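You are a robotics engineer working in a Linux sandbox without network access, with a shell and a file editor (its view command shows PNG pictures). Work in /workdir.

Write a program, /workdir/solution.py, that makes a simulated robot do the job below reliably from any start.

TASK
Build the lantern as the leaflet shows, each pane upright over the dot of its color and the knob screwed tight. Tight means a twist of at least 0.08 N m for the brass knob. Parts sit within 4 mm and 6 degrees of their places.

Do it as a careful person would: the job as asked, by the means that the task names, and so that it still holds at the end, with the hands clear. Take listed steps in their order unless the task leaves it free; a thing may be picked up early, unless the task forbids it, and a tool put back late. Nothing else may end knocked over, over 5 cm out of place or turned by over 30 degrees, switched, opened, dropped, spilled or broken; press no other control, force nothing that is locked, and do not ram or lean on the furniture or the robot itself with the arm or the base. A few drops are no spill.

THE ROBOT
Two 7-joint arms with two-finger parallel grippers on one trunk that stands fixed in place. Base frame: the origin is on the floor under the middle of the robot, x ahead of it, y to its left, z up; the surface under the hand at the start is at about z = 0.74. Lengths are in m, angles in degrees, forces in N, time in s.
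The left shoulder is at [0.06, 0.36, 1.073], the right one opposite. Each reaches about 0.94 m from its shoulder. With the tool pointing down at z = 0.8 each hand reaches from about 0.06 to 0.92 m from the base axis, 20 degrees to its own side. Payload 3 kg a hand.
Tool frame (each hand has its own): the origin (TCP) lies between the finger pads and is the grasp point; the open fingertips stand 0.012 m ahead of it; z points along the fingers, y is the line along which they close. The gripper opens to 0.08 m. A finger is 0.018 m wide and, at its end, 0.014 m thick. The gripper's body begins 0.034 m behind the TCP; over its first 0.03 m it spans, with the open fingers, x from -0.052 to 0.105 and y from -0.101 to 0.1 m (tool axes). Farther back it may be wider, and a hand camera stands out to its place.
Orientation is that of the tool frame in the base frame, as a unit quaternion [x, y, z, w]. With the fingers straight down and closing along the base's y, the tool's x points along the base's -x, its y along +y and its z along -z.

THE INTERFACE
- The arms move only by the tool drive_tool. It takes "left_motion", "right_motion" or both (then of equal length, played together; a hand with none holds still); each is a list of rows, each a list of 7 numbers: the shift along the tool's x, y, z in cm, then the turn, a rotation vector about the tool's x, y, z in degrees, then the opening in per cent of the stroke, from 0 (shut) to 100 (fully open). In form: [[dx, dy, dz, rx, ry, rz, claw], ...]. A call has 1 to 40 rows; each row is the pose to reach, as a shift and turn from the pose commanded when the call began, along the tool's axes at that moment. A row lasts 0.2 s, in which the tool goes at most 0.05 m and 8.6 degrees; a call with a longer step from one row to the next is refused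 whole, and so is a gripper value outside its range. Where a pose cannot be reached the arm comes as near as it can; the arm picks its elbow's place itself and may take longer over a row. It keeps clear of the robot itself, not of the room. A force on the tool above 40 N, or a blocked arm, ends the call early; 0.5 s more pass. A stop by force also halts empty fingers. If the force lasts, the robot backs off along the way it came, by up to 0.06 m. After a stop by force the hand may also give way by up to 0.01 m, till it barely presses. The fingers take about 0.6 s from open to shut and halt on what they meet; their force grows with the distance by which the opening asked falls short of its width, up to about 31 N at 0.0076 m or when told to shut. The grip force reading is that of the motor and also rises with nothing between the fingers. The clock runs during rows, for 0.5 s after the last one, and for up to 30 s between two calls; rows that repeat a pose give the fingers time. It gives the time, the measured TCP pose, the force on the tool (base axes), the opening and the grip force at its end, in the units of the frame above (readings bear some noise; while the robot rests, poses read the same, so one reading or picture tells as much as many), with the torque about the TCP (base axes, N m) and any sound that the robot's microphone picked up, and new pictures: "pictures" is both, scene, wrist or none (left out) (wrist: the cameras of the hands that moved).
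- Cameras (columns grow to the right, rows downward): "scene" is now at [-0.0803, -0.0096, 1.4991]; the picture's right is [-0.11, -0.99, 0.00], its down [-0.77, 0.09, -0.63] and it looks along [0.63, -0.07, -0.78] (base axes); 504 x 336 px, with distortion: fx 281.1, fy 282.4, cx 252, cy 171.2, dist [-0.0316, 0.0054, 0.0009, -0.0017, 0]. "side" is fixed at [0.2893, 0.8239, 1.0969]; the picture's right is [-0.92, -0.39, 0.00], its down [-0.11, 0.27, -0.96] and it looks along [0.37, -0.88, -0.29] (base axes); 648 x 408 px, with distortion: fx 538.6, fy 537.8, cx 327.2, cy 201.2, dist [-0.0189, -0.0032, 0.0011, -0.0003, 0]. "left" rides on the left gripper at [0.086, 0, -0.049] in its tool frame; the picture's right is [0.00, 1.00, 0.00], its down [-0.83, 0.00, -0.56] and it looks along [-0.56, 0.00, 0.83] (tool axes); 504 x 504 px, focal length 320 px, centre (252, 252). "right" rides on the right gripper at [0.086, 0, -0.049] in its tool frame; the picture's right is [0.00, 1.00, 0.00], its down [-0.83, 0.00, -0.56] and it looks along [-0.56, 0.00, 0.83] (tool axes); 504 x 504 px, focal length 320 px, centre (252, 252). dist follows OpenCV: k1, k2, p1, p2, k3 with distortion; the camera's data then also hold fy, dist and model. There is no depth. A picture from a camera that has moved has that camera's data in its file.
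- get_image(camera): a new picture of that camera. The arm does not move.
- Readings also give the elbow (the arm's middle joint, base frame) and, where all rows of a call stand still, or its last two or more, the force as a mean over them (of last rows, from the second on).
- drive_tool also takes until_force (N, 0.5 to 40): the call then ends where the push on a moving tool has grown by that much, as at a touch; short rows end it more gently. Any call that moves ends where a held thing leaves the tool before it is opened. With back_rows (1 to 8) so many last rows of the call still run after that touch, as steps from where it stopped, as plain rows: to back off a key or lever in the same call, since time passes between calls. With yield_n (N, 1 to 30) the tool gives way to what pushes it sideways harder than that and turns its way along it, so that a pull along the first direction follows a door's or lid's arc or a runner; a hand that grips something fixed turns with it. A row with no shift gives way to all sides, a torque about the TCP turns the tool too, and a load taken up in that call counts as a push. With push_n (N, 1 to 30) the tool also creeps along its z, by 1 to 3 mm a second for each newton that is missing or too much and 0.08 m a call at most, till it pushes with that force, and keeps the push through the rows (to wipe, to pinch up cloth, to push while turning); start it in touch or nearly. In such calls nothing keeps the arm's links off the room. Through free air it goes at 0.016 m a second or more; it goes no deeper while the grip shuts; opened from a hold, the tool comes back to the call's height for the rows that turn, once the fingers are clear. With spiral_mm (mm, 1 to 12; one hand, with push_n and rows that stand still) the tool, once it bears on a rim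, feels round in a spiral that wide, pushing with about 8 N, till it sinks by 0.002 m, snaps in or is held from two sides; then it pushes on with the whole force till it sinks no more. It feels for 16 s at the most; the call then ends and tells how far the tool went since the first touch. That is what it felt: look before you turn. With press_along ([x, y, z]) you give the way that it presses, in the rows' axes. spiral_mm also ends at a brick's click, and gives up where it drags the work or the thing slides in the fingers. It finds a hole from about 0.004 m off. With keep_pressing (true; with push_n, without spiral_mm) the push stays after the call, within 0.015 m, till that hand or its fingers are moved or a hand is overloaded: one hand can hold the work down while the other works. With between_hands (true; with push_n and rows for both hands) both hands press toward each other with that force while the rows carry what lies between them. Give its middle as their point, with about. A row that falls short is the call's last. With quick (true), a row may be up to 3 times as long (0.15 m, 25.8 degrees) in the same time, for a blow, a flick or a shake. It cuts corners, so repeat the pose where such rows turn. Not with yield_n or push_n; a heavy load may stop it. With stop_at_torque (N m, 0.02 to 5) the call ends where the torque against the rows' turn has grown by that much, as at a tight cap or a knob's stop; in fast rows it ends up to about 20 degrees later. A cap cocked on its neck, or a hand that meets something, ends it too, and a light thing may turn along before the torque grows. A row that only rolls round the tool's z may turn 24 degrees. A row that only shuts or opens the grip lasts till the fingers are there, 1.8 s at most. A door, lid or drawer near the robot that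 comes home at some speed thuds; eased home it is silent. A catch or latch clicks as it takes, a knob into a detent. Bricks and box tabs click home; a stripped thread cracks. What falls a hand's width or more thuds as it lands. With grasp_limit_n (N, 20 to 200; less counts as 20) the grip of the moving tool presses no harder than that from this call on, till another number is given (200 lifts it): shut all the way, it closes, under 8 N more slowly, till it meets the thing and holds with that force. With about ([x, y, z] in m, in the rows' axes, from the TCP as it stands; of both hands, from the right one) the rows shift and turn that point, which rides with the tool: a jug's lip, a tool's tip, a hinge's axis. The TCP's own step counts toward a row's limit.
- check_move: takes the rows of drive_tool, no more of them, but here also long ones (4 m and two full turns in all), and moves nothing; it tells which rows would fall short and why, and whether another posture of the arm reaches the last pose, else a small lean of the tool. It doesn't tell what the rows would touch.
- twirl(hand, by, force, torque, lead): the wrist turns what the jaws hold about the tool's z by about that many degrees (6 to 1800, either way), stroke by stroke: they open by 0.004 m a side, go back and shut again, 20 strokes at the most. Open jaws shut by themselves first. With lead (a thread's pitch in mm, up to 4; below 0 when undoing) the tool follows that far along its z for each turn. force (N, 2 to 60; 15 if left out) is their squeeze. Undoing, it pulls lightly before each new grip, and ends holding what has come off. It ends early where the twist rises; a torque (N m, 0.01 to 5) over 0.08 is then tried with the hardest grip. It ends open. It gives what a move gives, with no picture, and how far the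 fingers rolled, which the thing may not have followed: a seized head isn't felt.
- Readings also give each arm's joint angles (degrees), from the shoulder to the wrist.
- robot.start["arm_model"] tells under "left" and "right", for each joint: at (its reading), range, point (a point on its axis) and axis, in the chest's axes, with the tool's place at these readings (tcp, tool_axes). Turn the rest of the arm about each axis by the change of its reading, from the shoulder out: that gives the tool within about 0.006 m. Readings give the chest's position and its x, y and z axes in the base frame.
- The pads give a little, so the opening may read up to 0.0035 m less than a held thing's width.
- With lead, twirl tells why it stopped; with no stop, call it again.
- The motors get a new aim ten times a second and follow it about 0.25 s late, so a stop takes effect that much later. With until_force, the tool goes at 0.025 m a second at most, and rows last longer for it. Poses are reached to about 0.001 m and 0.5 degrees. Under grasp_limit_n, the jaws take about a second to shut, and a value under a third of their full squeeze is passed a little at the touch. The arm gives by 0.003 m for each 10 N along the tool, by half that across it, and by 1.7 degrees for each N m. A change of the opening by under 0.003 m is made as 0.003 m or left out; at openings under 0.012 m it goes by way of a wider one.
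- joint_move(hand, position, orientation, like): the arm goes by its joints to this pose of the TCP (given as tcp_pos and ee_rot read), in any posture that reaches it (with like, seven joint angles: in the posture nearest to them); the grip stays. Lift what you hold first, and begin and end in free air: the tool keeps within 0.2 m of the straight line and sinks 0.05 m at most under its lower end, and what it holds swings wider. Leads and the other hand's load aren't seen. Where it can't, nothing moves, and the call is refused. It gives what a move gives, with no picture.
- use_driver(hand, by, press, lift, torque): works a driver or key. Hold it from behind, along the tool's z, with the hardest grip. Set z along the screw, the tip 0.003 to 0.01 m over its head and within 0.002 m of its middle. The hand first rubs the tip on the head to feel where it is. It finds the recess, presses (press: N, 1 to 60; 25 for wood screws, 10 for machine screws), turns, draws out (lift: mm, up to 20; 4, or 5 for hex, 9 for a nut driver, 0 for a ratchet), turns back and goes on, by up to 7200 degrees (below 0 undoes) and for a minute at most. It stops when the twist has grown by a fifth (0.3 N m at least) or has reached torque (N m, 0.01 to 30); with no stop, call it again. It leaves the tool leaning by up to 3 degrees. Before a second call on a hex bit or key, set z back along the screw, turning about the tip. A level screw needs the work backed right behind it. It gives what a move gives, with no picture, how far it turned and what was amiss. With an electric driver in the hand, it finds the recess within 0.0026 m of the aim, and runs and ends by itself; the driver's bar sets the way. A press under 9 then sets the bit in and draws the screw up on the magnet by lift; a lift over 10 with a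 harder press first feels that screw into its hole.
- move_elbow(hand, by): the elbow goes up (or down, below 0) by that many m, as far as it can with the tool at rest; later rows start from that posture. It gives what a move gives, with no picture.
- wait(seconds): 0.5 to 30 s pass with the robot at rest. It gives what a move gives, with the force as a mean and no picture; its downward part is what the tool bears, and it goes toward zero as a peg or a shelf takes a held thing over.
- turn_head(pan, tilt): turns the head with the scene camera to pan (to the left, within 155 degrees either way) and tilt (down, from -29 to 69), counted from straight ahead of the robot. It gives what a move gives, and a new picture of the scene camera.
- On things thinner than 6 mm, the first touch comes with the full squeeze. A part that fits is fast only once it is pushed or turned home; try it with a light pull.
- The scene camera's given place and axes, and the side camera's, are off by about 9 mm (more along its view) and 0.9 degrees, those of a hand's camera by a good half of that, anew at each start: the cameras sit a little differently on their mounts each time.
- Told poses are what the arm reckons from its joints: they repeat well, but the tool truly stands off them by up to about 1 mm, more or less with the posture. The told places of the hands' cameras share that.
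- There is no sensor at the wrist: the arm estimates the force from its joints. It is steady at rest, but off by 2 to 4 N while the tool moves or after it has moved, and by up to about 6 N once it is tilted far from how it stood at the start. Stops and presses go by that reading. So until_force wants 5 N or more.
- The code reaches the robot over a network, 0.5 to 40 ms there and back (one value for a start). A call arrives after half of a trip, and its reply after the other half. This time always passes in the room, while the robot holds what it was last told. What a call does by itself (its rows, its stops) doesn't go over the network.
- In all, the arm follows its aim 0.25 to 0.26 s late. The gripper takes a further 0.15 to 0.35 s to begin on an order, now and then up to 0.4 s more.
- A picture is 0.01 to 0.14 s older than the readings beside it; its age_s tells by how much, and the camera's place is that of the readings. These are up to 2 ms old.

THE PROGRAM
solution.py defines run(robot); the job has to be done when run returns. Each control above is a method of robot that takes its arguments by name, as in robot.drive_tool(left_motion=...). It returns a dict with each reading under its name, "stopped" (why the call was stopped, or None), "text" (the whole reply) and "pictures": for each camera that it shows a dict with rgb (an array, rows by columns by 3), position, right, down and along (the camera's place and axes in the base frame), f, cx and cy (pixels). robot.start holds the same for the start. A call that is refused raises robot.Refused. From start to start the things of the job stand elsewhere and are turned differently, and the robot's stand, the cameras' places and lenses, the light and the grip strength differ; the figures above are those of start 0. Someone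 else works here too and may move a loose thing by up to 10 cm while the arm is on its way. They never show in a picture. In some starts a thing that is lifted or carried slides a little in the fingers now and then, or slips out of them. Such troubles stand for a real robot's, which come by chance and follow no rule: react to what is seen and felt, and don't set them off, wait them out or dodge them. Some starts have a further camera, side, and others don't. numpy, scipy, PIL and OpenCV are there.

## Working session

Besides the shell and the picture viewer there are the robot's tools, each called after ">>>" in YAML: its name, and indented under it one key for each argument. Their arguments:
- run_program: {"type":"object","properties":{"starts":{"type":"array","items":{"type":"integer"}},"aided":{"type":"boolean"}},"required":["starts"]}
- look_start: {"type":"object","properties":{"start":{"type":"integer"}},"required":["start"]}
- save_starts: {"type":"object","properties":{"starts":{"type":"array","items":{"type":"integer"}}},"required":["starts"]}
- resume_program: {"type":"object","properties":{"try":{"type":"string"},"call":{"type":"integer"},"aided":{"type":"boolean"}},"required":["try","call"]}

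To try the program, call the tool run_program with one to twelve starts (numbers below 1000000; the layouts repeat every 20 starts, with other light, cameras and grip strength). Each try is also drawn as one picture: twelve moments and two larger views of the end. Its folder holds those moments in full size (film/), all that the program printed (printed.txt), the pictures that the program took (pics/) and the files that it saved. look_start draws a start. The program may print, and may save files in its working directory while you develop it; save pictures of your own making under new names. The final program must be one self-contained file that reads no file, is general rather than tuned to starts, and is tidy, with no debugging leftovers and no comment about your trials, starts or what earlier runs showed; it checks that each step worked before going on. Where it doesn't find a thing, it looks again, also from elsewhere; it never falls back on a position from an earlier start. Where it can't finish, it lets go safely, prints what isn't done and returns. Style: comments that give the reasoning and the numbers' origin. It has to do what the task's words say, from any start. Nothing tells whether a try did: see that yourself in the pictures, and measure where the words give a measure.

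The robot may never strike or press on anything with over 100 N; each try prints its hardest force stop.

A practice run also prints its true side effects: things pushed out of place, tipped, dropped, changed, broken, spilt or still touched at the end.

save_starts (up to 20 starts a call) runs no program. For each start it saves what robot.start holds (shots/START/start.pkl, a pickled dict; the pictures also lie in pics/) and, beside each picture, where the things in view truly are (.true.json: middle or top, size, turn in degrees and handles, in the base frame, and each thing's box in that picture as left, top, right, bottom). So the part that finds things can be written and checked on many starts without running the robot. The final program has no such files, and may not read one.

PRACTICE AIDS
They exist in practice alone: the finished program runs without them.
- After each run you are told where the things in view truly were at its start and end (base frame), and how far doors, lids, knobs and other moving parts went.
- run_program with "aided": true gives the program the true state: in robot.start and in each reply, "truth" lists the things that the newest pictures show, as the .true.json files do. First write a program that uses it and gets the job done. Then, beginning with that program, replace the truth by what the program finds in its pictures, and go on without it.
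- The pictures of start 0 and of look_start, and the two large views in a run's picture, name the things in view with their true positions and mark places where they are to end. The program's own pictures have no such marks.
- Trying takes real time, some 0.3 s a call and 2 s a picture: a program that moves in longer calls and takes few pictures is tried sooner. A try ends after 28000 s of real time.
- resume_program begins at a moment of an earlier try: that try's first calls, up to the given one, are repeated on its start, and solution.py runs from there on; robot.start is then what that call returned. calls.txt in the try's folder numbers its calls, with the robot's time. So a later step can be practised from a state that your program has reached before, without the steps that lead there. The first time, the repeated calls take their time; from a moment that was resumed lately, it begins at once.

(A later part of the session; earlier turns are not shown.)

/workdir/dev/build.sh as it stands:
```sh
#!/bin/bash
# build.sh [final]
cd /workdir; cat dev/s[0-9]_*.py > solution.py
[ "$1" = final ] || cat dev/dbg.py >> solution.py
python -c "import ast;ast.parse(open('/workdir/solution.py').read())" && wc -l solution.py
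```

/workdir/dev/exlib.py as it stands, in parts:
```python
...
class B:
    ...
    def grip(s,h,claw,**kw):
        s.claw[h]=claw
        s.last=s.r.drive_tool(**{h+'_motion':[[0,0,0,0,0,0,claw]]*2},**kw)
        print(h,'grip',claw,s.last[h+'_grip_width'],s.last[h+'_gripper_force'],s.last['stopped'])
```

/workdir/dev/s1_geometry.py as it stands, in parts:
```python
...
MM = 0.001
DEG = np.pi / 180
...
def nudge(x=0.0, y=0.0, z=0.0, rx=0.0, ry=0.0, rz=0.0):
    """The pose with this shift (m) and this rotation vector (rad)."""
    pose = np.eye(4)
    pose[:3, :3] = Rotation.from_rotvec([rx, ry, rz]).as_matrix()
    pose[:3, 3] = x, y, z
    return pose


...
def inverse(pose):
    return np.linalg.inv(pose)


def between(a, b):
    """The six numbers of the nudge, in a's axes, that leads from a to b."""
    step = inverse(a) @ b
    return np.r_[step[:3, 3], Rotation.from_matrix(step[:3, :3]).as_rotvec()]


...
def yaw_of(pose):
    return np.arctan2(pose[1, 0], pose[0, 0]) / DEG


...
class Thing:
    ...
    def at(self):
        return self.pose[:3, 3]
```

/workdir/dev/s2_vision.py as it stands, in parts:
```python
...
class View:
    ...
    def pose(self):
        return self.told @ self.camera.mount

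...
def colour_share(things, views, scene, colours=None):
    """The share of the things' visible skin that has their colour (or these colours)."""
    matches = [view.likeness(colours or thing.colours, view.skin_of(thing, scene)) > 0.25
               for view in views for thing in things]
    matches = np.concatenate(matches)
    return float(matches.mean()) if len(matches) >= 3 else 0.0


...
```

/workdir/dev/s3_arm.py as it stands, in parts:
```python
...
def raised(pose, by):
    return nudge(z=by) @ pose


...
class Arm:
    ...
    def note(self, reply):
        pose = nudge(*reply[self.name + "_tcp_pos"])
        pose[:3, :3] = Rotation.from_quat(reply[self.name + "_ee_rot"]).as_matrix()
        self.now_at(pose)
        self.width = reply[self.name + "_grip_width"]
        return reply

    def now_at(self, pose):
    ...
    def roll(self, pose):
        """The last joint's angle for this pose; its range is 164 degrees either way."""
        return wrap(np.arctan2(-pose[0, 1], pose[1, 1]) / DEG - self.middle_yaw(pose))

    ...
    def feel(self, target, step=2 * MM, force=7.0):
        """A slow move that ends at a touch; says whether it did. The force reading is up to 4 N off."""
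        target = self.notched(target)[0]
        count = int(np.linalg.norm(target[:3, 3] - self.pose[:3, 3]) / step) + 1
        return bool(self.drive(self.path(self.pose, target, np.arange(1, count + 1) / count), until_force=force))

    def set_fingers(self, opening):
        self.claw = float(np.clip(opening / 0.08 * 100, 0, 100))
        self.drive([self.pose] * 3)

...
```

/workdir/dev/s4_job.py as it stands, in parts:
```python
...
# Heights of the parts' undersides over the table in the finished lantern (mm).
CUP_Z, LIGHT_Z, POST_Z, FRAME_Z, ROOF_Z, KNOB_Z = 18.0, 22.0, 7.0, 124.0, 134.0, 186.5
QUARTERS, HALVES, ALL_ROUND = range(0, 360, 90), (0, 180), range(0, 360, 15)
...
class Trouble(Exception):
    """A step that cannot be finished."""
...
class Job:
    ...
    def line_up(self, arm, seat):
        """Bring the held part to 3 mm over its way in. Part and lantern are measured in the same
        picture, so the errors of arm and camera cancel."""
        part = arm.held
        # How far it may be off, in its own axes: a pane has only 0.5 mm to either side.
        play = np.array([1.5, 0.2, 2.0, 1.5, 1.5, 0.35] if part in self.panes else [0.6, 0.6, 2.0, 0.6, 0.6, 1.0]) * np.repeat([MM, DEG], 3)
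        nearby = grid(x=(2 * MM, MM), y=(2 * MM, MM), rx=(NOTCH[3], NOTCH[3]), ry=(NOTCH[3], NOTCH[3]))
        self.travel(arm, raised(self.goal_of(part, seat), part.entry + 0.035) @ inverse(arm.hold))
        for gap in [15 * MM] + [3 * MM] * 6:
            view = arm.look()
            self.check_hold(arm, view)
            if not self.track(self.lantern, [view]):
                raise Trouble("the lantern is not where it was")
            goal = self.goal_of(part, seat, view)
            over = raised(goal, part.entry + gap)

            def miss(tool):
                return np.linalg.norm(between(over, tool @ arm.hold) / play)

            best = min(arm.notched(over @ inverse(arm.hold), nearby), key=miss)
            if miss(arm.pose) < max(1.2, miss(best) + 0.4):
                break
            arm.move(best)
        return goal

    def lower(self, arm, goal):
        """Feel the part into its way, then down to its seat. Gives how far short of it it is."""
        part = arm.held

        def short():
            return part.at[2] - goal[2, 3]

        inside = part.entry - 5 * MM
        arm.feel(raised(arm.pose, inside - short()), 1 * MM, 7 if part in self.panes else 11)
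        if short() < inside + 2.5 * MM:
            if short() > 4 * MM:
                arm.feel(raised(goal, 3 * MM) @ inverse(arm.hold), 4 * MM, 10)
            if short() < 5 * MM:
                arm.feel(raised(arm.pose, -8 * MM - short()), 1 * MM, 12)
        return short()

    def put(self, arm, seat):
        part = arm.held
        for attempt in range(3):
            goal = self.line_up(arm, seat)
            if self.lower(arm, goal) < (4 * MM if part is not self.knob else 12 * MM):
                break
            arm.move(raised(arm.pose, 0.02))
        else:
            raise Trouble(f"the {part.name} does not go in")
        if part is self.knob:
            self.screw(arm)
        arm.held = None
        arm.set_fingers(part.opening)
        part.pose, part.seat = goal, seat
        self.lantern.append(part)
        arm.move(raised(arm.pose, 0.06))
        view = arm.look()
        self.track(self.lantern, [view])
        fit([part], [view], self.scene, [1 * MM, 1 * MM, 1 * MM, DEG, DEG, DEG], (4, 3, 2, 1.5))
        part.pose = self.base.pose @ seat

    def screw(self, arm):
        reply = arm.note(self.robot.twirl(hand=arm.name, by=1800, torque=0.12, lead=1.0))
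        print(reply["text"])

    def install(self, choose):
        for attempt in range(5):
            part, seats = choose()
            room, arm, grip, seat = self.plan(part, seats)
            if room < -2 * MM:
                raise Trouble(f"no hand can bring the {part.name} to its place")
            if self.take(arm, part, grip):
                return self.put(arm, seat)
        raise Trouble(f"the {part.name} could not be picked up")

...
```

View /tmp/a.png

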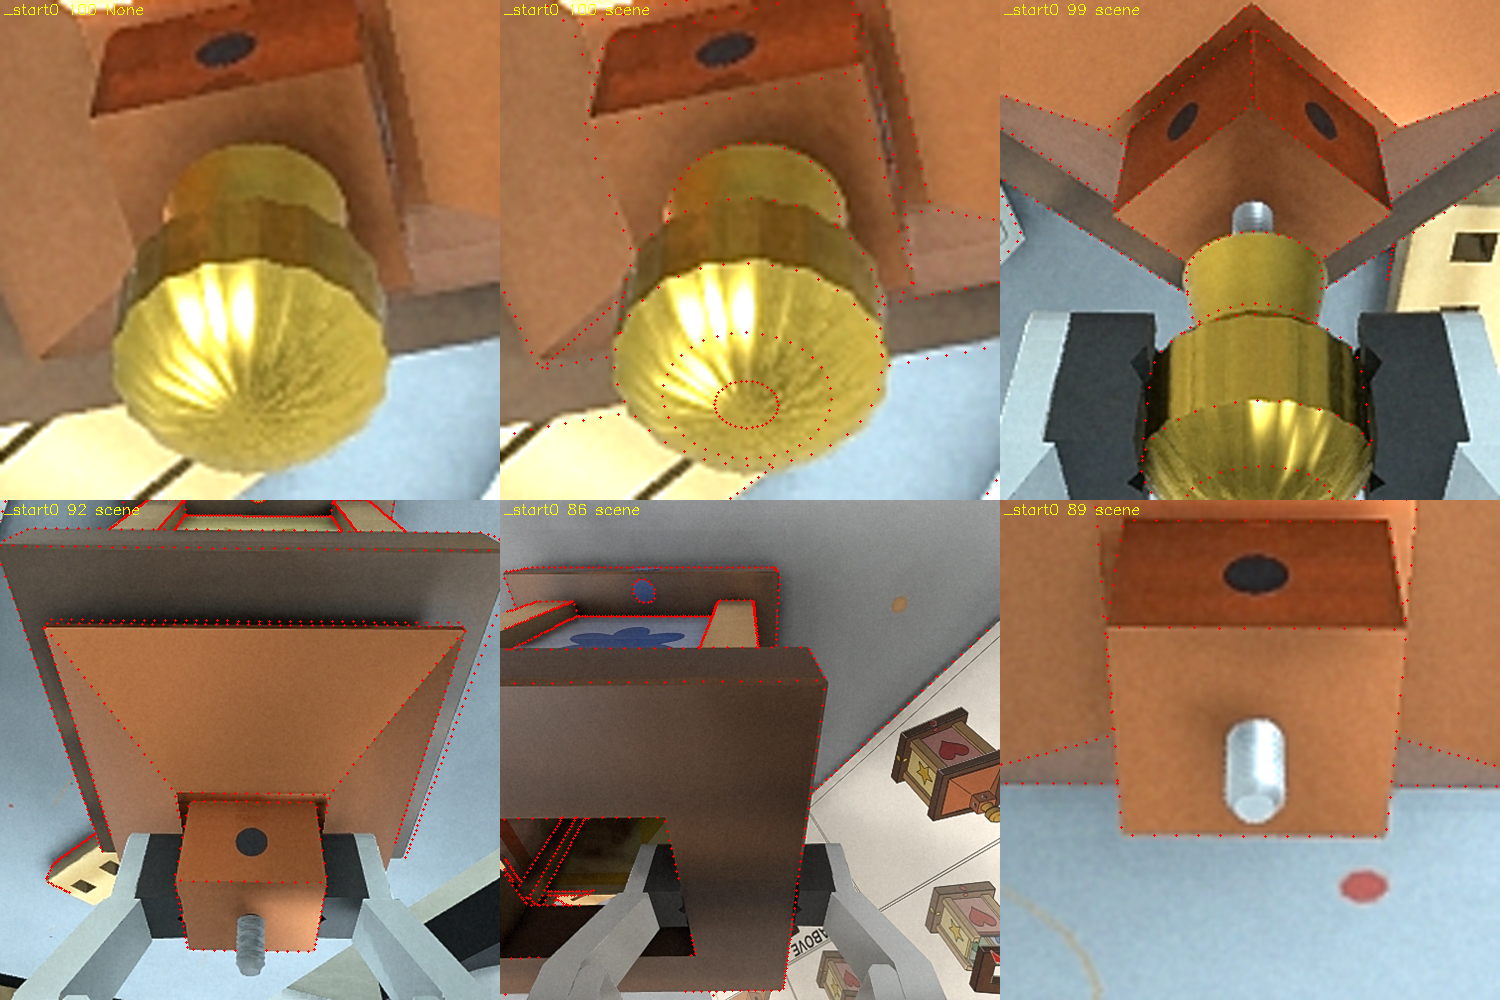

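```bash
cd /workdir; cat > solution.py <<'E'
def run(robot):
    print({k:v for k,v in robot.start.items() if k not in ('text','pictures','arm_model') and not k.startswith(('left','chest','right_j','right_e'))})
    for i in range(3):
        r=robot.twirl(hand='right',by=1800,torque=0.12,lead=1.0)
        print({k:v for k,v in r.items() if k not in ('text','pictures') and not k.startswith(('left','chest','right_j','right_elb','head'))})
        print([l for l in r['text'].split('\n') if not l.startswith(('left','right','chest','head'))])
E
```

```text
(no output)
```

>>> resume_program:
  try: "013_start0"
  call: 495

```text
start 0: the program ran to its end; ended at 848 s after 3 calls; force stops 0; side effects: none; picture: runs/014_start0/film.png
truly, at the start (base frame, m): lantern base middle [0.643, 0.018, 0.752], turned -62.0 degrees; brass cup middle [0.412, -0.093, 0.75], turned 155.0 degrees; battery tea light middle [0.493, 0.027, 0.763], turned -83.0 degrees; grooved post middle [0.65, 0.375, 0.807], turned -108.0 degrees; grooved post middle [0.634, 0.327, 0.807], turned 162.0 degrees; grooved post middle [0.619, 0.28, 0.807], turned -108.0 degrees; grooved post middle [0.603, 0.232, 0.807], turned 162.0 degrees; red heart pane middle [0.625, -0.19, 0.794], turned -118.0 degrees; yellow star pane middle [0.554, -0.152, 0.794], turned -118.0 degrees; green fir pane middle [0.66, -0.209, 0.794], turned -118.0 degrees; blue flower pane middle [0.589, -0.171, 0.794], turned -118.0 degrees; top frame middle [0.442, 0.209, 0.749], turned 10.0 degrees; copper roof middle [0.521, -0.434, 0.771], turned 78.0 degrees; brass knob middle [0.453, -0.338, 0.755], turned -110.0 degrees; post block middle [0.627, 0.304, 0.75], turned -108.0 degrees; pane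 block middle [0.607, -0.181, 0.749], turned -118.0 degrees
truly, at the end (base frame, m): lantern base middle [0.646, 0.018, 0.752], turned -61.0 degrees; brass cup middle [0.646, 0.018, 0.768], turned 154.0 degrees; battery tea light middle [0.647, 0.018, 0.785], turned -100.0 degrees; grooved post middle [0.627, -0.044, 0.809], turned 28.0 degrees; grooved post middle [0.664, 0.08, 0.809], turned -152.0 degrees; grooved post middle [0.708, 0.0, 0.809], turned 118.0 degrees; grooved post middle [0.583, 0.036, 0.809], turned -62.0 degrees; red heart pane middle [0.605, -0.003, 0.813], turned 118.0 degrees; yellow star pane middle [0.667, -0.023, 0.813], turned -152.0 degrees; green fir pane middle [0.686, 0.04, 0.813], turned -62.0 degrees; blue flower pane middle [0.624, 0.058, 0.813], turned 28.0 degrees; top frame middle [0.646, 0.018, 0.872], turned 28.0 degrees; copper roof middle [0.646, 0.018, 0.904], turned 118.0 degrees; brass knob middle [0.646, 0.018, 0.941], turned -82.0 degrees; leaflet middle [0.879, -0.038, 0.873], turned -96.0 degrees; pane block middle [0.608, -0.181, 0.749], turned -119.0 degrees
{'stopped': None, 't': 740.2, 'right_tcp_pos': [0.6463, 0.0196, 0.9508], 'right_contact_force': [-2.2, -1.1, -0.9], 'right_mean force': [-2.22, -1.12, -0.92], 'right_ft_torque': [0.03, -0.28, 0.14], 'right_grip_width': 0.0403, 'right_gripper_force': 0.1, 'head pan, tilt': [-6.5, 50.9], 'fingers rolled': 1050.0, 'strokes': 7}
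{'stopped': None, 't': 801.5, 'right_tcp_pos': [0.6453, 0.0196, 0.9518], 'right_ee_rot': [0.62, 0.785, -0.013, -0.005], 'right_contact_force': [-0.8, 0.1, -1.6], 'right_mean force': [-0.87, 0.11, -1.68], 'right_ft_torque': [0.13, -0.06, 0.17], 'right_grip_width': 0.0389, 'right_gripper_force': 0.0, 'fingers rolled': 900.0, 'strokes': 6}
['t: 801.5', 'fingers rolled: 900.0', 'strokes: 6']
{'stopped': 'the twist at the wrist rose to the torque asked for', 't': 835.5, 'right_tcp_pos': [0.6446, 0.0195, 0.9516], 'right_ee_rot': [-0.643, 0.766, 0.002, -0.012], 'right_contact_force': [-0.5, -1.2, -1.0], 'right_mean force': [-0.42, -1.1, -1.07], 'right_ft_torque': [0.26, -0.07, 0.2], 'right_grip_width': 0.0392, 'right_gripper_force': 0.0, 'fingers rolled': 185.0, 'strokes': 4}
['t: 835.5', 'fingers rolled: 185.0', 'strokes: 4', 'stopped: the twist at the wrist rose to the torque asked for']
{'stopped': 'the twist at the wrist rose to the torque asked for', 't': 847.7, 'right_tcp_pos': [0.645, 0.019, 0.9517], 'right_ee_rot': [-0.583, 0.813, 0.002, -0.011], 'right_contact_force': [0.1, -1.1, -1.2], 'right_mean force': [0.13, -1.12, -1.15], 'right_ft_torque': [0.23, -0.04, 0.23], 'right_grip_width': 0.0396, 'right_gripper_force': 0.0, 'fingers rolled': 2.0, 'strokes': 2}
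['t: 847.7', 'fingers rolled: 2.0', 'strokes: 2', 'stopped: the twist at the wrist rose to the torque asked for']
```

```bash
cd /workdir; grep -n " 382\.\| 384\.\| 387\." runs/013_start0/calls.txt; cat dev/s[123]_*.py > solution.py; cat >> solution.py <<'E'
def run(robot):
    np.set_printoptions(suppress=True,precision=1,linewidth=220)
    arm=Arm(robot,'right'); arm.claw=0.0; C0=arm.pose; R0=C0[:3,:3]
    def show(tag):
        d=arm.pose[:3,3]-C0[:3,3]; r=Rotation.from_matrix(arm.pose[:3,:3]@R0.T).as_rotvec()/DEG
        return '%s(%.1f %.1f %.1f|%.1f %.1f %.1f)'%(tag,*d*1000,*r)
    def step(dx,dy,dz,n=1,**k):
        v=R0.T@np.array([dx,dy,dz])/10
        arm.note(robot.drive_tool(right_motion=[[*(v*(i+1)/n).tolist(),0,0,0,0] for i in range(n)],**k))
    print(C0[:3,3]*1000,Rotation.from_matrix(R0).as_quat())
    l=[]
    for i in range(10): step(0,0,-1); l.append(show(''))
    print('1mm',*l); l=[]
    for i in range(3):
        step(0,0,10,3); l.append(show('up')); arm.note(robot.wait(seconds=1)); l.append(show('w'))
        step(0,0,-10,3); l.append(show('dn')); arm.note(robot.wait(seconds=1)); l.append(show('w'))
        step(0,0,-8,8,until_force=7); l.append(show('feel')); arm.note(robot.wait(seconds=1)); l.append(show('w')); step(0,0,8,3); l.append(show('back')); l.append('\n')
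    print(*l); l=[]
    for i in range(10): step(0.2,0,0); l.append(show(''))
    print('x.2',*l); l=[]
    for i in range(10): step(0,0.2,0); l.append(show(''))
    print('y.2',*l)
E
```

```text
279:279 382.2 s wait
280:280 382.2 s get_image
282:282 384.7 s wait
283:283 384.7 s get_image
285:285 387.1 s wait
286:286 387.2 s get_image
```

>>> resume_program:
  try: "013_start0"
  call: 280

```text
start 0: the program ran to its end; ended at 434 s after 51 calls; force stops 0; side effects: lantern fir is still touched; picture: runs/015_start0/film.png
truly, at the start (base frame, m): lantern base middle [0.643, 0.018, 0.752], turned -62.0 degrees; brass cup middle [0.412, -0.093, 0.75], turned 155.0 degrees; battery tea light middle [0.493, 0.027, 0.763], turned -83.0 degrees; grooved post middle [0.65, 0.375, 0.807], turned -108.0 degrees; grooved post middle [0.634, 0.327, 0.807], turned 162.0 degrees; grooved post middle [0.619, 0.28, 0.807], turned -108.0 degrees; grooved post middle [0.603, 0.232, 0.807], turned 162.0 degrees; red heart pane middle [0.625, -0.19, 0.794], turned -118.0 degrees; yellow star pane middle [0.554, -0.152, 0.794], turned -118.0 degrees; green fir pane middle [0.66, -0.209, 0.794], turned -118.0 degrees; blue flower pane middle [0.589, -0.171, 0.794], turned -118.0 degrees; top frame middle [0.442, 0.209, 0.749], turned 10.0 degrees; copper roof middle [0.521, -0.434, 0.771], turned 78.0 degrees; brass knob middle [0.453, -0.338, 0.755], turned -110.0 degrees; post block middle [0.627, 0.304, 0.75], turned -108.0 degrees; pane block middle [0.607, -0.181, 0.749], turned -118.0 degrees
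truly, at the end (base frame, m): lantern base middle [0.645, 0.018, 0.752], turned -61.0 degrees; brass cup middle [0.646, 0.018, 0.768], turned 154.0 degrees; battery tea light middle [0.646, 0.018, 0.785], turned -100.0 degrees; grooved post middle [0.627, -0.044, 0.809], turned 29.0 degrees; grooved post middle [0.664, 0.08, 0.809], turned -151.0 degrees; grooved post middle [0.708, 0.0, 0.809], turned 119.0 degrees; grooved post middle [0.583, 0.036, 0.809], turned -61.0 degrees; red heart pane middle [0.625, -0.19, 0.794], turned -118.0 degrees; yellow star pane middle [0.554, -0.152, 0.794], turned -118.0 degrees; green fir pane middle [0.689, 0.041, 0.946], turned -61.0 degrees; blue flower pane middle [0.589, -0.171, 0.794], turned -118.0 degrees; top frame middle [0.442, 0.209, 0.749], turned 10.0 degrees; copper roof middle [0.521, -0.434, 0.771], turned 78.0 degrees; brass knob middle [0.453, -0.338, 0.755], turned -110.0 degrees; leaflet middle [0.879, -0.038, 0.873], turned -96.0 degrees; pane block middle [0.607, -0.181, 0.749], turned -118.0 degrees
[ 686.5   39.  1000.4] [ 0.9 -0.5  0.  -0. ]
1mm (0.2 -0.1 -1.2|0.0 0.0 0.0) (0.2 0.0 -2.5|0.0 0.0 0.0) (0.2 0.0 -3.4|0.0 0.0 0.0) (0.3 0.0 -4.6|0.0 0.0 0.0) (0.3 0.0 -4.6|0.0 0.0 0.0) (0.3 0.1 -6.0|0.0 0.0 0.0) (0.4 -0.1 -7.3|0.0 0.0 0.0) (0.2 0.0 -8.3|0.0 0.0 0.0) (0.3 0.1 -9.7|0.0 0.0 0.0) (0.4 0.2 -10.9|0.0 0.0 0.0)
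up(0.2 0.5 -0.6|0.1 0.1 0.0) w(0.4 0.2 -0.3|0.0 0.0 0.0) dn(0.5 0.5 -9.9|0.2 0.0 0.0) w(0.4 0.5 -9.6|0.0 0.0 0.0) feel(0.0 0.5 -18.5|0.0 0.0 0.0) w(0.0 0.6 -18.2|0.0 0.0 0.0) back(0.5 0.6 -9.8|0.2 0.0 0.0) 
 up(0.3 0.3 0.0|0.0 0.0 0.0) w(0.4 0.3 -0.2|0.0 0.0 0.0) dn(0.4 0.6 -10.1|0.2 0.0 0.0) w(0.3 0.5 -9.9|0.0 0.0 0.0) feel(0.1 0.9 -18.3|0.0 0.0 0.0) w(0.1 0.9 -18.1|0.0 0.0 0.0) back(0.3 0.6 -9.5|0.2 0.0 0.0) 
 up(0.1 0.6 -0.2|0.0 0.0 0.0) w(0.1 0.5 -0.4|0.0 0.0 0.0) dn(0.3 0.7 -10.0|0.2 0.0 0.0) w(0.2 0.7 -9.9|0.0 0.0 0.0) feel(-0.1 0.6 -18.0|0.0 0.0 0.0) w(-0.1 0.7 -17.8|0.0 0.0 0.0) back(0.1 0.7 -10.0|0.2 0.0 0.0) 

x.2 (0.0 0.6 -10.4|0.0 0.0 0.0) (0.0 0.6 -10.5|0.0 0.0 0.0) (1.0 0.4 -10.6|0.2 0.0 0.0) (1.0 0.4 -10.4|0.0 0.0 0.0) (1.0 0.4 -10.4|0.0 0.0 0.0) (1.0 0.4 -10.4|0.0 0.0 0.0) (1.0 0.4 -10.4|0.0 0.0 0.0) (2.0 0.4 -10.7|0.2 0.0 0.0) (2.0 0.4 -10.5|0.0 0.0 0.0) (2.0 0.4 -10.5|0.0 0.0 0.0)
y.2 (2.0 0.4 -10.5|0.0 0.0 0.0) (2.0 0.4 -10.5|0.0 0.0 0.0) (2.1 1.4 -10.5|0.0 0.0 0.0) (2.1 1.4 -10.3|0.0 0.0 0.0) (2.2 1.4 -10.3|0.0 0.0 0.0) (2.1 1.4 -10.3|0.0 0.0 0.0) (2.1 1.4 -10.3|0.0 0.0 0.0) (2.3 2.6 -10.8|0.0 0.0 0.0) (2.2 2.6 -10.8|0.0 0.0 0.0) (2.3 2.6 -10.7|0.0 0.0 0.0)
```

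```bash
cd /workdir; grep -n " 496\.\| 499\.\| 399\.\| 402\." runs/013_start0/calls.txt; cat dev/s[123]_*.py > solution.py; cat >> solution.py <<'E'
def run(robot):
    np.set_printoptions(suppress=True,precision=1,linewidth=220)
    arm=Arm(robot,'right'); arm.claw=0.0; C0=arm.pose; R0=C0[:3,:3]
    def show(tag):
        d=arm.pose[:3,3]-C0[:3,3]; r=Rotation.from_matrix(arm.pose[:3,:3]@R0.T).as_rotvec()/DEG
        return '%s(%.1f %.1f %.1f|%.1f %.1f %.1f)'%(tag,*d*1000,*r)
    def step(dx,dy,dz,n=1,**k):
        v=R0.T@np.array([dx,dy,dz])/10
        arm.note(robot.drive_tool(right_motion=[[*(v*(i+1)/n).tolist(),0,0,0,0] for i in range(n)],**k))
    print(C0[:3,3]*1000,Rotation.from_matrix(R0).as_quat())
    l=[]
    for i in range(3): arm.note(robot.wait(seconds=1)); l.append(show('w'))
    step(0,0,0); l.append(show('0'))
    for i in range(3): step(0,0,-1); l.append(show(''))
    for i in range(6): step(0,0,1); l.append(show(''))
    print('1mm',*l); l=[]
    for i in range(10): step(0.2,0,0); l.append(show(''))
    print('x.2',*l); l=[]
    for i in range(10): step(0,0.2,0); l.append(show(''))
    print('y.2',*l)
E
```

```text
298:298 399.7 s wait
299:299 399.7 s get_image
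300:300 402.6 s drive_tool
367:367 496.2 s wait
368:368 496.3 s get_image
369:369 499.2 s drive_tool
```

>>> resume_program:
  try: "013_start0"
  call: 368

```text
start 0: the program ran to its end; ended at 522 s after 33 calls; force stops 0; side effects: lantern flower is still touched; picture: runs/016_start0/film.png
truly, at the start (base frame, m): lantern base middle [0.643, 0.018, 0.752], turned -62.0 degrees; brass cup middle [0.412, -0.093, 0.75], turned 155.0 degrees; battery tea light middle [0.493, 0.027, 0.763], turned -83.0 degrees; grooved post middle [0.65, 0.375, 0.807], turned -108.0 degrees; grooved post middle [0.634, 0.327, 0.807], turned 162.0 degrees; grooved post middle [0.619, 0.28, 0.807], turned -108.0 degrees; grooved post middle [0.603, 0.232, 0.807], turned 162.0 degrees; red heart pane middle [0.625, -0.19, 0.794], turned -118.0 degrees; yellow star pane middle [0.554, -0.152, 0.794], turned -118.0 degrees; green fir pane middle [0.66, -0.209, 0.794], turned -118.0 degrees; blue flower pane middle [0.589, -0.171, 0.794], turned -118.0 degrees; top frame middle [0.442, 0.209, 0.749], turned 10.0 degrees; copper roof middle [0.521, -0.434, 0.771], turned 78.0 degrees; brass knob middle [0.453, -0.338, 0.755], turned -110.0 degrees; post block middle [0.627, 0.304, 0.75], turned -108.0 degrees; pane block middle [0.607, -0.181, 0.749], turned -118.0 degrees
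truly, at the end (base frame, m): lantern base middle [0.646, 0.018, 0.752], turned -61.0 degrees; brass cup middle [0.646, 0.018, 0.768], turned 154.0 degrees; battery tea light middle [0.646, 0.018, 0.785], turned -100.0 degrees; grooved post middle [0.627, -0.045, 0.809], turned 29.0 degrees; grooved post middle [0.664, 0.08, 0.809], turned -151.0 degrees; grooved post middle [0.708, 0.0, 0.809], turned 119.0 degrees; grooved post middle [0.583, 0.036, 0.809], turned -61.0 degrees; red heart pane middle [0.605, -0.004, 0.813], turned 119.0 degrees; yellow star pane middle [0.554, -0.152, 0.794], turned -118.0 degrees; green fir pane middle [0.687, 0.039, 0.813], turned -61.0 degrees; blue flower pane middle [0.624, 0.059, 0.926], turned 28.0 degrees; top frame middle [0.442, 0.209, 0.749], turned 10.0 degrees; copper roof middle [0.521, -0.434, 0.771], turned 78.0 degrees; brass knob middle [0.453, -0.338, 0.755], turned -110.0 degrees; leaflet middle [0.879, -0.038, 0.873], turned -96.0 degrees; pane block middle [0.607, -0.181, 0.749], turned -118.0 degrees
[621.8  58.4 969.4] [ 1.   0.2 -0.   0. ]
1mm w(0.0 0.0 0.1|0.0 0.0 0.0) w(0.0 0.0 0.1|0.0 0.0 0.0) w(0.0 0.0 0.1|0.0 0.0 0.0) 0(0.0 0.0 0.1|0.0 0.0 0.0) (0.1 0.4 -1.6|0.0 0.0 0.0) (0.3 0.2 -2.7|0.0 0.0 0.0) (0.4 0.2 -3.8|0.0 0.0 0.0) (0.1 0.0 -2.7|0.0 0.0 0.0) (0.3 -0.1 -1.4|0.0 0.0 0.0) (0.3 0.0 -0.6|0.0 0.0 0.0) (0.3 0.1 0.5|0.0 0.0 0.0) (0.2 -0.1 1.5|0.0 0.0 0.0) (0.2 0.1 2.3|0.0 0.0 0.0)
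x.2 (0.2 0.1 2.3|0.0 0.0 0.0) (0.2 0.1 2.3|0.0 0.0 0.0) (1.2 0.0 2.1|0.0 0.0 0.0) (0.9 0.2 2.4|0.0 0.0 0.0) (0.8 0.2 2.4|0.0 0.0 0.0) (1.6 0.0 2.1|0.0 0.0 0.0) (1.5 0.2 2.5|0.0 0.0 0.0) (1.5 0.2 2.4|0.0 0.0 0.0) (2.2 0.2 2.1|0.0 0.0 0.0) (2.3 0.3 2.4|0.0 0.0 0.0)
y.2 (2.2 0.3 2.3|0.0 0.0 0.0) (2.3 0.3 2.3|0.0 0.0 0.0) (2.4 1.1 2.4|0.0 0.0 0.0) (2.4 1.1 2.6|0.0 0.0 0.0) (2.4 1.0 2.6|0.0 0.0 0.0) (2.4 1.0 2.5|0.0 0.0 0.0) (2.3 2.1 2.4|0.0 0.0 0.0) (2.3 2.0 2.5|0.0 0.0 0.0) (2.3 2.0 2.5|0.0 0.0 0.0) (2.3 2.0 2.4|0.0 0.0 0.0)
```

```bash
cd /workdir; cat dev/s[123]_*.py > solution.py; cat >> solution.py <<'E'
def run(robot):
    np.set_printoptions(suppress=True,precision=1,linewidth=220)
    arm=Arm(robot,'right'); arm.claw=0.0; C0=arm.pose; R0=C0[:3,:3]; last=[robot.start]
    def show(tag):
        d=arm.pose[:3,3]-C0[:3,3]; r=Rotation.from_matrix(arm.pose[:3,:3]@R0.T).as_rotvec()/DEG
        return '%s(%.1f %.1f %.1f|%.1f %.1f %.1f)'%(tag,*d*1000,*r)
    def step(dx,dy,dz,n=1,**k):
        v=R0.T@np.array([dx,dy,dz])/10
        last[0]=arm.note(robot.drive_tool(right_motion=[[*(v*(i+1)/n).tolist(),0,0,0,0] for i in range(n)],**k))
    def jm(dx,dy,dz):
        last[0]=arm.note(robot.joint_move(hand='right',position=(C0[:3,3]+np.array([dx,dy,dz])*MM).tolist(),orientation=Rotation.from_matrix(R0).as_quat().tolist(),like=last[0]['right_joint angles']))
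    step(0,0,25,5); l=[show('up')]; print(last[0]['t'],last[0]['right_joint angles'])
    try:
        for i in range(8):
            jm(.2*i,0,25); l.append(show('')); 
            if i<3: print(last[0]['t'],last[0]['right_joint angles'],last[0]['stopped'])
        print('jm x.2',*l); l=[]
        for i in range(4):
            jm(0,.3*i,25); l.append(show('jm')); step(0,0,-3,3,until_force=7); l.append(show('dn')); step(0,0,-5,5,until_force=7); l.append(show('dn')); l.append('\n')
        print(*l)
    except robot.Refused as e: print('refused',e)
E
```

```text
(no output)
```

>>> resume_program:
  try: "013_start0"
  call: 368

```text
start 0: the program ran to its end; ended at 516 s after 21 calls; force stops 0; side effects: lantern flower is still touched; picture: runs/017_start0/film.png
truly, at the start (base frame, m): lantern base middle [0.643, 0.018, 0.752], turned -62.0 degrees; brass cup middle [0.412, -0.093, 0.75], turned 155.0 degrees; battery tea light middle [0.493, 0.027, 0.763], turned -83.0 degrees; grooved post middle [0.65, 0.375, 0.807], turned -108.0 degrees; grooved post middle [0.634, 0.327, 0.807], turned 162.0 degrees; grooved post middle [0.619, 0.28, 0.807], turned -108.0 degrees; grooved post middle [0.603, 0.232, 0.807], turned 162.0 degrees; red heart pane middle [0.625, -0.19, 0.794], turned -118.0 degrees; yellow star pane middle [0.554, -0.152, 0.794], turned -118.0 degrees; green fir pane middle [0.66, -0.209, 0.794], turned -118.0 degrees; blue flower pane middle [0.589, -0.171, 0.794], turned -118.0 degrees; top frame middle [0.442, 0.209, 0.749], turned 10.0 degrees; copper roof middle [0.521, -0.434, 0.771], turned 78.0 degrees; brass knob middle [0.453, -0.338, 0.755], turned -110.0 degrees; post block middle [0.627, 0.304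, 0.75], turned -108.0 degrees; pane block middle [0.607, -0.181, 0.749], turned -118.0 degrees
truly, at the end (base frame, m): lantern base middle [0.646, 0.018, 0.752], turned -61.0 degrees; brass cup middle [0.646, 0.018, 0.768], turned 154.0 degrees; battery tea light middle [0.646, 0.018, 0.785], turned -100.0 degrees; grooved post middle [0.627, -0.045, 0.809], turned 29.0 degrees; grooved post middle [0.664, 0.08, 0.809], turned -151.0 degrees; grooved post middle [0.708, 0.0, 0.809], turned 119.0 degrees; grooved post middle [0.583, 0.036, 0.809], turned -61.0 degrees; red heart pane middle [0.605, -0.004, 0.813], turned 119.0 degrees; yellow star pane middle [0.554, -0.152, 0.794], turned -118.0 degrees; green fir pane middle [0.687, 0.039, 0.813], turned -61.0 degrees; blue flower pane middle [0.622, 0.058, 0.94], turned 28.0 degrees; top frame middle [0.442, 0.209, 0.749], turned 10.0 degrees; copper roof middle [0.521, -0.434, 0.771], turned 78.0 degrees; brass knob middle [0.453, -0.338, 0.755], turned -110.0 degrees; leaflet middle [0.879, -0.038, 0.873], turned -96.0 degrees; pane block middle [0.607, -0.181, 0.749], turned -118.0 degrees
497.2 [6.9, 37.2, 39.0, 85.0, -24.5, 66.7, -158.5]
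498.0 [7.0, 37.3, 39.0, 85.0, -24.5, 66.7, -158.5] None
498.7 [7.0, 37.3, 39.0, 85.0, -24.5, 66.7, -158.5] None
499.4 [7.0, 37.4, 38.9, 84.8, -24.6, 66.8, -158.6] None
jm x.2 up(-0.1 0.1 24.7|0.0 0.0 0.0) (-0.2 0.3 24.6|0.0 0.0 0.0) (-0.2 0.2 24.6|0.0 0.0 0.0) (0.6 -0.2 24.4|-0.1 -0.0 0.0) (0.5 0.0 24.8|0.0 0.0 0.0) (0.5 0.0 24.8|0.0 0.0 0.0) (0.5 0.0 24.8|0.0 0.0 0.0) (1.3 -0.1 24.4|0.0 0.0 0.0) (1.4 -0.1 24.7|0.0 0.0 0.0)
jm(0.3 -0.1 25.0|0.0 0.0 0.0) dn(0.0 -0.2 22.5|0.0 0.0 0.0) dn(-0.2 -0.1 16.9|0.0 0.0 0.0) 
 jm(0.1 -0.1 24.5|0.0 0.0 0.0) dn(-0.1 0.2 22.0|0.0 0.0 0.0) dn(-0.1 0.2 17.2|0.0 0.0 0.0) 
 jm(-0.2 0.1 25.5|0.0 0.0 0.0) dn(-0.1 0.8 21.8|0.0 0.0 0.0) dn(-0.1 0.9 17.5|0.0 0.0 0.0) 
 jm(0.0 0.7 25.1|0.0 0.0 0.0) dn(0.1 1.0 22.0|0.0 0.0 0.0) dn(0.1 1.0 17.4|0.0 0.0 0.0)
```

```bash
cd /workdir/dev; python - <<'E'
s=open('s3_arm.py').read()
s=s.replace('''        self.width = reply[self.name + "_grip_width"]
        return reply
''','''        self.width, self.joints = reply[self.name + "_grip_width"], reply[self.name + "_joint angles"]
        return reply
''')
s=s.replace('''    def set_fingers(self''','''    def aim_here(self):
        """Up to half a notch of an earlier order may still be open, and be made good as a whole one
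        at any time. An order for the very pose that the tool has clears it."""
        try:
            self.note(self.robot.joint_move(hand=self.name, position=self.pose[:3, 3].tolist(), like=self.joints,
                                            orientation=Rotation.from_matrix(self.pose[:3, :3]).as_quat().tolist()))
        except self.robot.Refused:
            pass

    def set_fingers(self''')
open('s3_arm.py','w').write(s)
s=open('s4_job.py').read()
s=s.replace("18.0, 22.0, 7.0, 124.0, 134.0, 186.5","18.0, 22.0, 6.5, 123.0, 133.0, 186.0")
s=s.replace("over = raised(goal, part.entry + gap)","over = goal @ nudge(z=part.entry + gap)")
s=s.replace("arm.feel(raised(goal, 3 * MM) @ inverse(arm.hold), 4 * MM, 10)","arm.feel(raised(arm.pose, 3 * MM - short()), 4 * MM, 10)")
s=s.replace('''        inside = part.entry - 5 * MM
''','''        inside = part.entry - 5 * MM
        arm.aim_here()
''')
s=s.replace("for attempt in range(3):\n            goal","for attempt in range(5):\n            goal")
s=s.replace('''        reply = arm.note(self.robot.twirl(hand=arm.name, by=1800, torque=0.12, lead=1.0))
        print(reply["text"])
''','''        rolled = 0.0
        for _ in range(5):
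            reply = arm.note(self.robot.twirl(hand=arm.name, by=1800, torque=0.12, lead=1.0))
            rolled += reply["fingers rolled"]
            if reply["stopped"] and reply["fingers rolled"] < 15:
                return rolled
        raise Trouble("the knob does not get tight")
''')
open('s4_job.py','w').write(s)
E
cat > dbg.py <<'E'


# ---- development only: log and record
import pickle as _pk, traceback as _tb
_LOG=[]; _REC=[]; _JOB=[None]; _T=[0.0]; _EV=[]; _QUIET=[]; _TOOK=[0.0]
def _log(*a): _LOG.append('%6.1f #%d '%(_T[0],len(_REC)-1)+' '.join(str(x) for x in a))
def _ev(*a): _log('EVENT',*a); _EV.append('#%d '%(len(_REC)-1)+' '.join(str(x) for x in a))
def _f(v,n=1): return '['+' '.join('%.*f'%(n,x) for x in v)+']'
def _six(b): return _f(b[:3]*1000)+_f(b[3:]/DEG,2)
def _wrap(owner,name,after,before=None):
    if not (name in owner if isinstance(owner,dict) else hasattr(owner,name)): return
    fn=owner[name] if isinstance(owner,dict) else getattr(owner,name)
    def w(*a,**k):
        pre=before(*a,**k) if before else None
        r=fn(*a,**k); after(r,pre,*a,**k); return r
    if isinstance(owner,dict): owner[name]=w
    else: setattr(owner,name,w)
def _snap():
    j=_JOB[0]
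    if _REC and j: _REC[-1]['scene']=[(t.name,t.pose.copy()) for t in j.scene]; _REC[-1]['mount']=[a.camera.mount for a in j.arms if a.name==_REC[-1]['h']][0]
def _note(r,pre,arm,reply):
    _T[0]=reply['t']; arm.reply=reply
    snd=[l for l in reply['text'].split('\n') if 'sound' in l.lower() or 'heard' in l.lower()]
    if snd: _ev('SOUND',snd)
    if 'fingers rolled' in reply: _log(' twirl',reply['fingers rolled'],reply['strokes'],reply['stopped'],_f(arm.pose[:3,3]*1000))
    if reply['stopped'] and 'left the tool' in reply['stopped']: _ev('DROP',arm.held and arm.held.name,'%.1fs after grip at'%(_T[0]-_TOOK[0]),_f(arm.pose[:3,3],3),'w',arm.width)
_wrap(Arm,'note',_note)
def _look(v,pre,arm):
    _REC.append(dict(h=arm.name,told=v.told,tool=arm.pose,f=v.f,jpg=cv2.imencode('.png',v.rgb[...,::-1].astype(np.uint8))[1],width=arm.width,grey=arm.camera.grey,mount=arm.camera.mount,
        before=[(t.name,t.pose.copy()) for t in _JOB[0].scene],held=arm.held and arm.held.name,t=_T[0]))
    _REC[-1]['open']=True
def _predrive(arm,*a,**k):
    if _REC and _REC[-1].pop('open',False): _snap()
_wrap(Arm,'look',_look,_predrive)
def _drive(r,pre,arm,poses,**k):
    e=between(poses[-1],arm.pose)
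    if r or np.abs(e[:3]).max()>.0035 or k: _log(' ',arm.name,'feel' if k else 'MOVE',(r or '').split('; the comm')[0].replace('the force on the tool changed by as much as was asked','touch')[:150],'err',_six(e),'F',arm.reply[arm.name+'_contact_force'],'w',arm.width,
        ('%s z %.1f'%(arm.held.name,(arm.held.at[2]-_JOB[0].base.at[2])*1000)) if arm.held else '')
    if r and not k and 'left the tool' not in r: _ev('STOP',r[:120])
_wrap(Arm,'drive',_drive,_predrive)
_wrap(Arm,'aim_here',lambda r,p,arm:np.abs(between(p,arm.pose)).max()>.01 and _ev('aim_here moved',_six(between(p,arm.pose))),lambda arm:(_predrive(arm),arm.pose)[1])
_wrap(Arm,'set_fingers',lambda r,p,arm,o:(_log('  fingers',o,arm.width,arm.reply[arm.name+'_gripper_force']),_TOOK.__setitem__(0,_T[0])) if o==0 else None)
_wrap(globals(),'fit',lambda r,p,th,*a,**k:_log('    fit',th[0].name,len(th),'%.2f'%r,_six(between(p,th[0].pose))) if not _QUIET else None,lambda th,*a,**k:th[0].pose)
_wrap(globals(),'locate',lambda r,p,th,*a,**k:(_QUIET.pop(),_log('  locate',th[0].name,'%.2f'%r,_f(th[0].at,3),'%.0f'%yaw_of(th[0].pose))),lambda *a,**k:_QUIET.append(1))
_wrap(globals(),'calibrate',lambda r,p,b,v,s:(_QUIET.pop(),_log('calibrate %.1f'%(r*1000),_six(between(np.eye(4),v[0].camera.mount)))),lambda *a,**k:_QUIET.append(1))
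_wrap(Job,'track',lambda r,p,j,g,v:_log('   track',g[0].name,r,'colour %.2f'%colour_share(g,v,j.scene),_six(between(p,g[0].pose))),lambda j,g,v:g[0].pose)
_wrap(Job,'find_again',lambda r,p,j,arm,g:_ev('moved',g[0].name,'%.0f'%(np.linalg.norm(g[0].at-p)*1000)),lambda j,arm,g:g[0].at.copy())
_wrap(Job,'turn_post',lambda r,p,*a:_log('   turn_post',r))
_wrap(Job,'take',lambda r,p,j,arm,part,grip:_log(' took',r,_six(between(np.eye(4),grip@arm.hold)) if r else ''),lambda j,arm,part,grip:_log('TAKE',part.name,arm.name,'roll %.0f'%arm.roll(part.pose@grip),'pitch %.0f'%(np.arcsin(grip[2,0])/DEG),_f(part.at,3)))
def _hold(r,p,j,arm,v):
    d=between(np.eye(4),arm.hold@inverse(p)); _log('   hold %.2f'%r,_six(d),'w',arm.width)
    if np.linalg.norm(d[:3])>.0022 or np.linalg.norm(d[3:])>2.5*DEG or r<.5: _ev('slide',arm.held.name,'%.2f'%r,_f(d[[0,2]]*1000),'%.1f'%(d[4]/DEG))
_wrap(Job,'check_hold',_hold,lambda j,arm,v:arm.hold)
_wrap(Job,'goal_of',lambda r,p,j,part,seat,view=None:_log('   part off goal',_six(between(r,part.pose))) if view else None)
_wrap(Job,'put',lambda r,p,j,arm,seat:_log(' PUT',p.name),lambda j,arm,seat:arm.held)
_wrap(Job,'lower',lambda r,p,j,arm,goal:(_ev if abs(r)>(.002 if p!='knob' else .008) else _log)('LOWER',p,'short %.1f'%(r*1000)),lambda j,arm,goal:arm.held.name)
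_wrap(Job,'screw',lambda r,p,j,arm:_ev('screwed',r))
_wrap(Job,'__init__',lambda r,p,j,robot:_JOB.__setitem__(0,j))
_run=run
def run(robot):
    try: _run(robot)
    except Exception: print(_tb.format_exc()[-700:])
    print('; '.join(_EV)[:1200])
    _snap(); open('log.txt','w').write('\n'.join(_LOG)+'\n'); _pk.dump(_REC,open('rec.pkl','wb'))
E
./build.sh
```

```text
1221 solution.py
```

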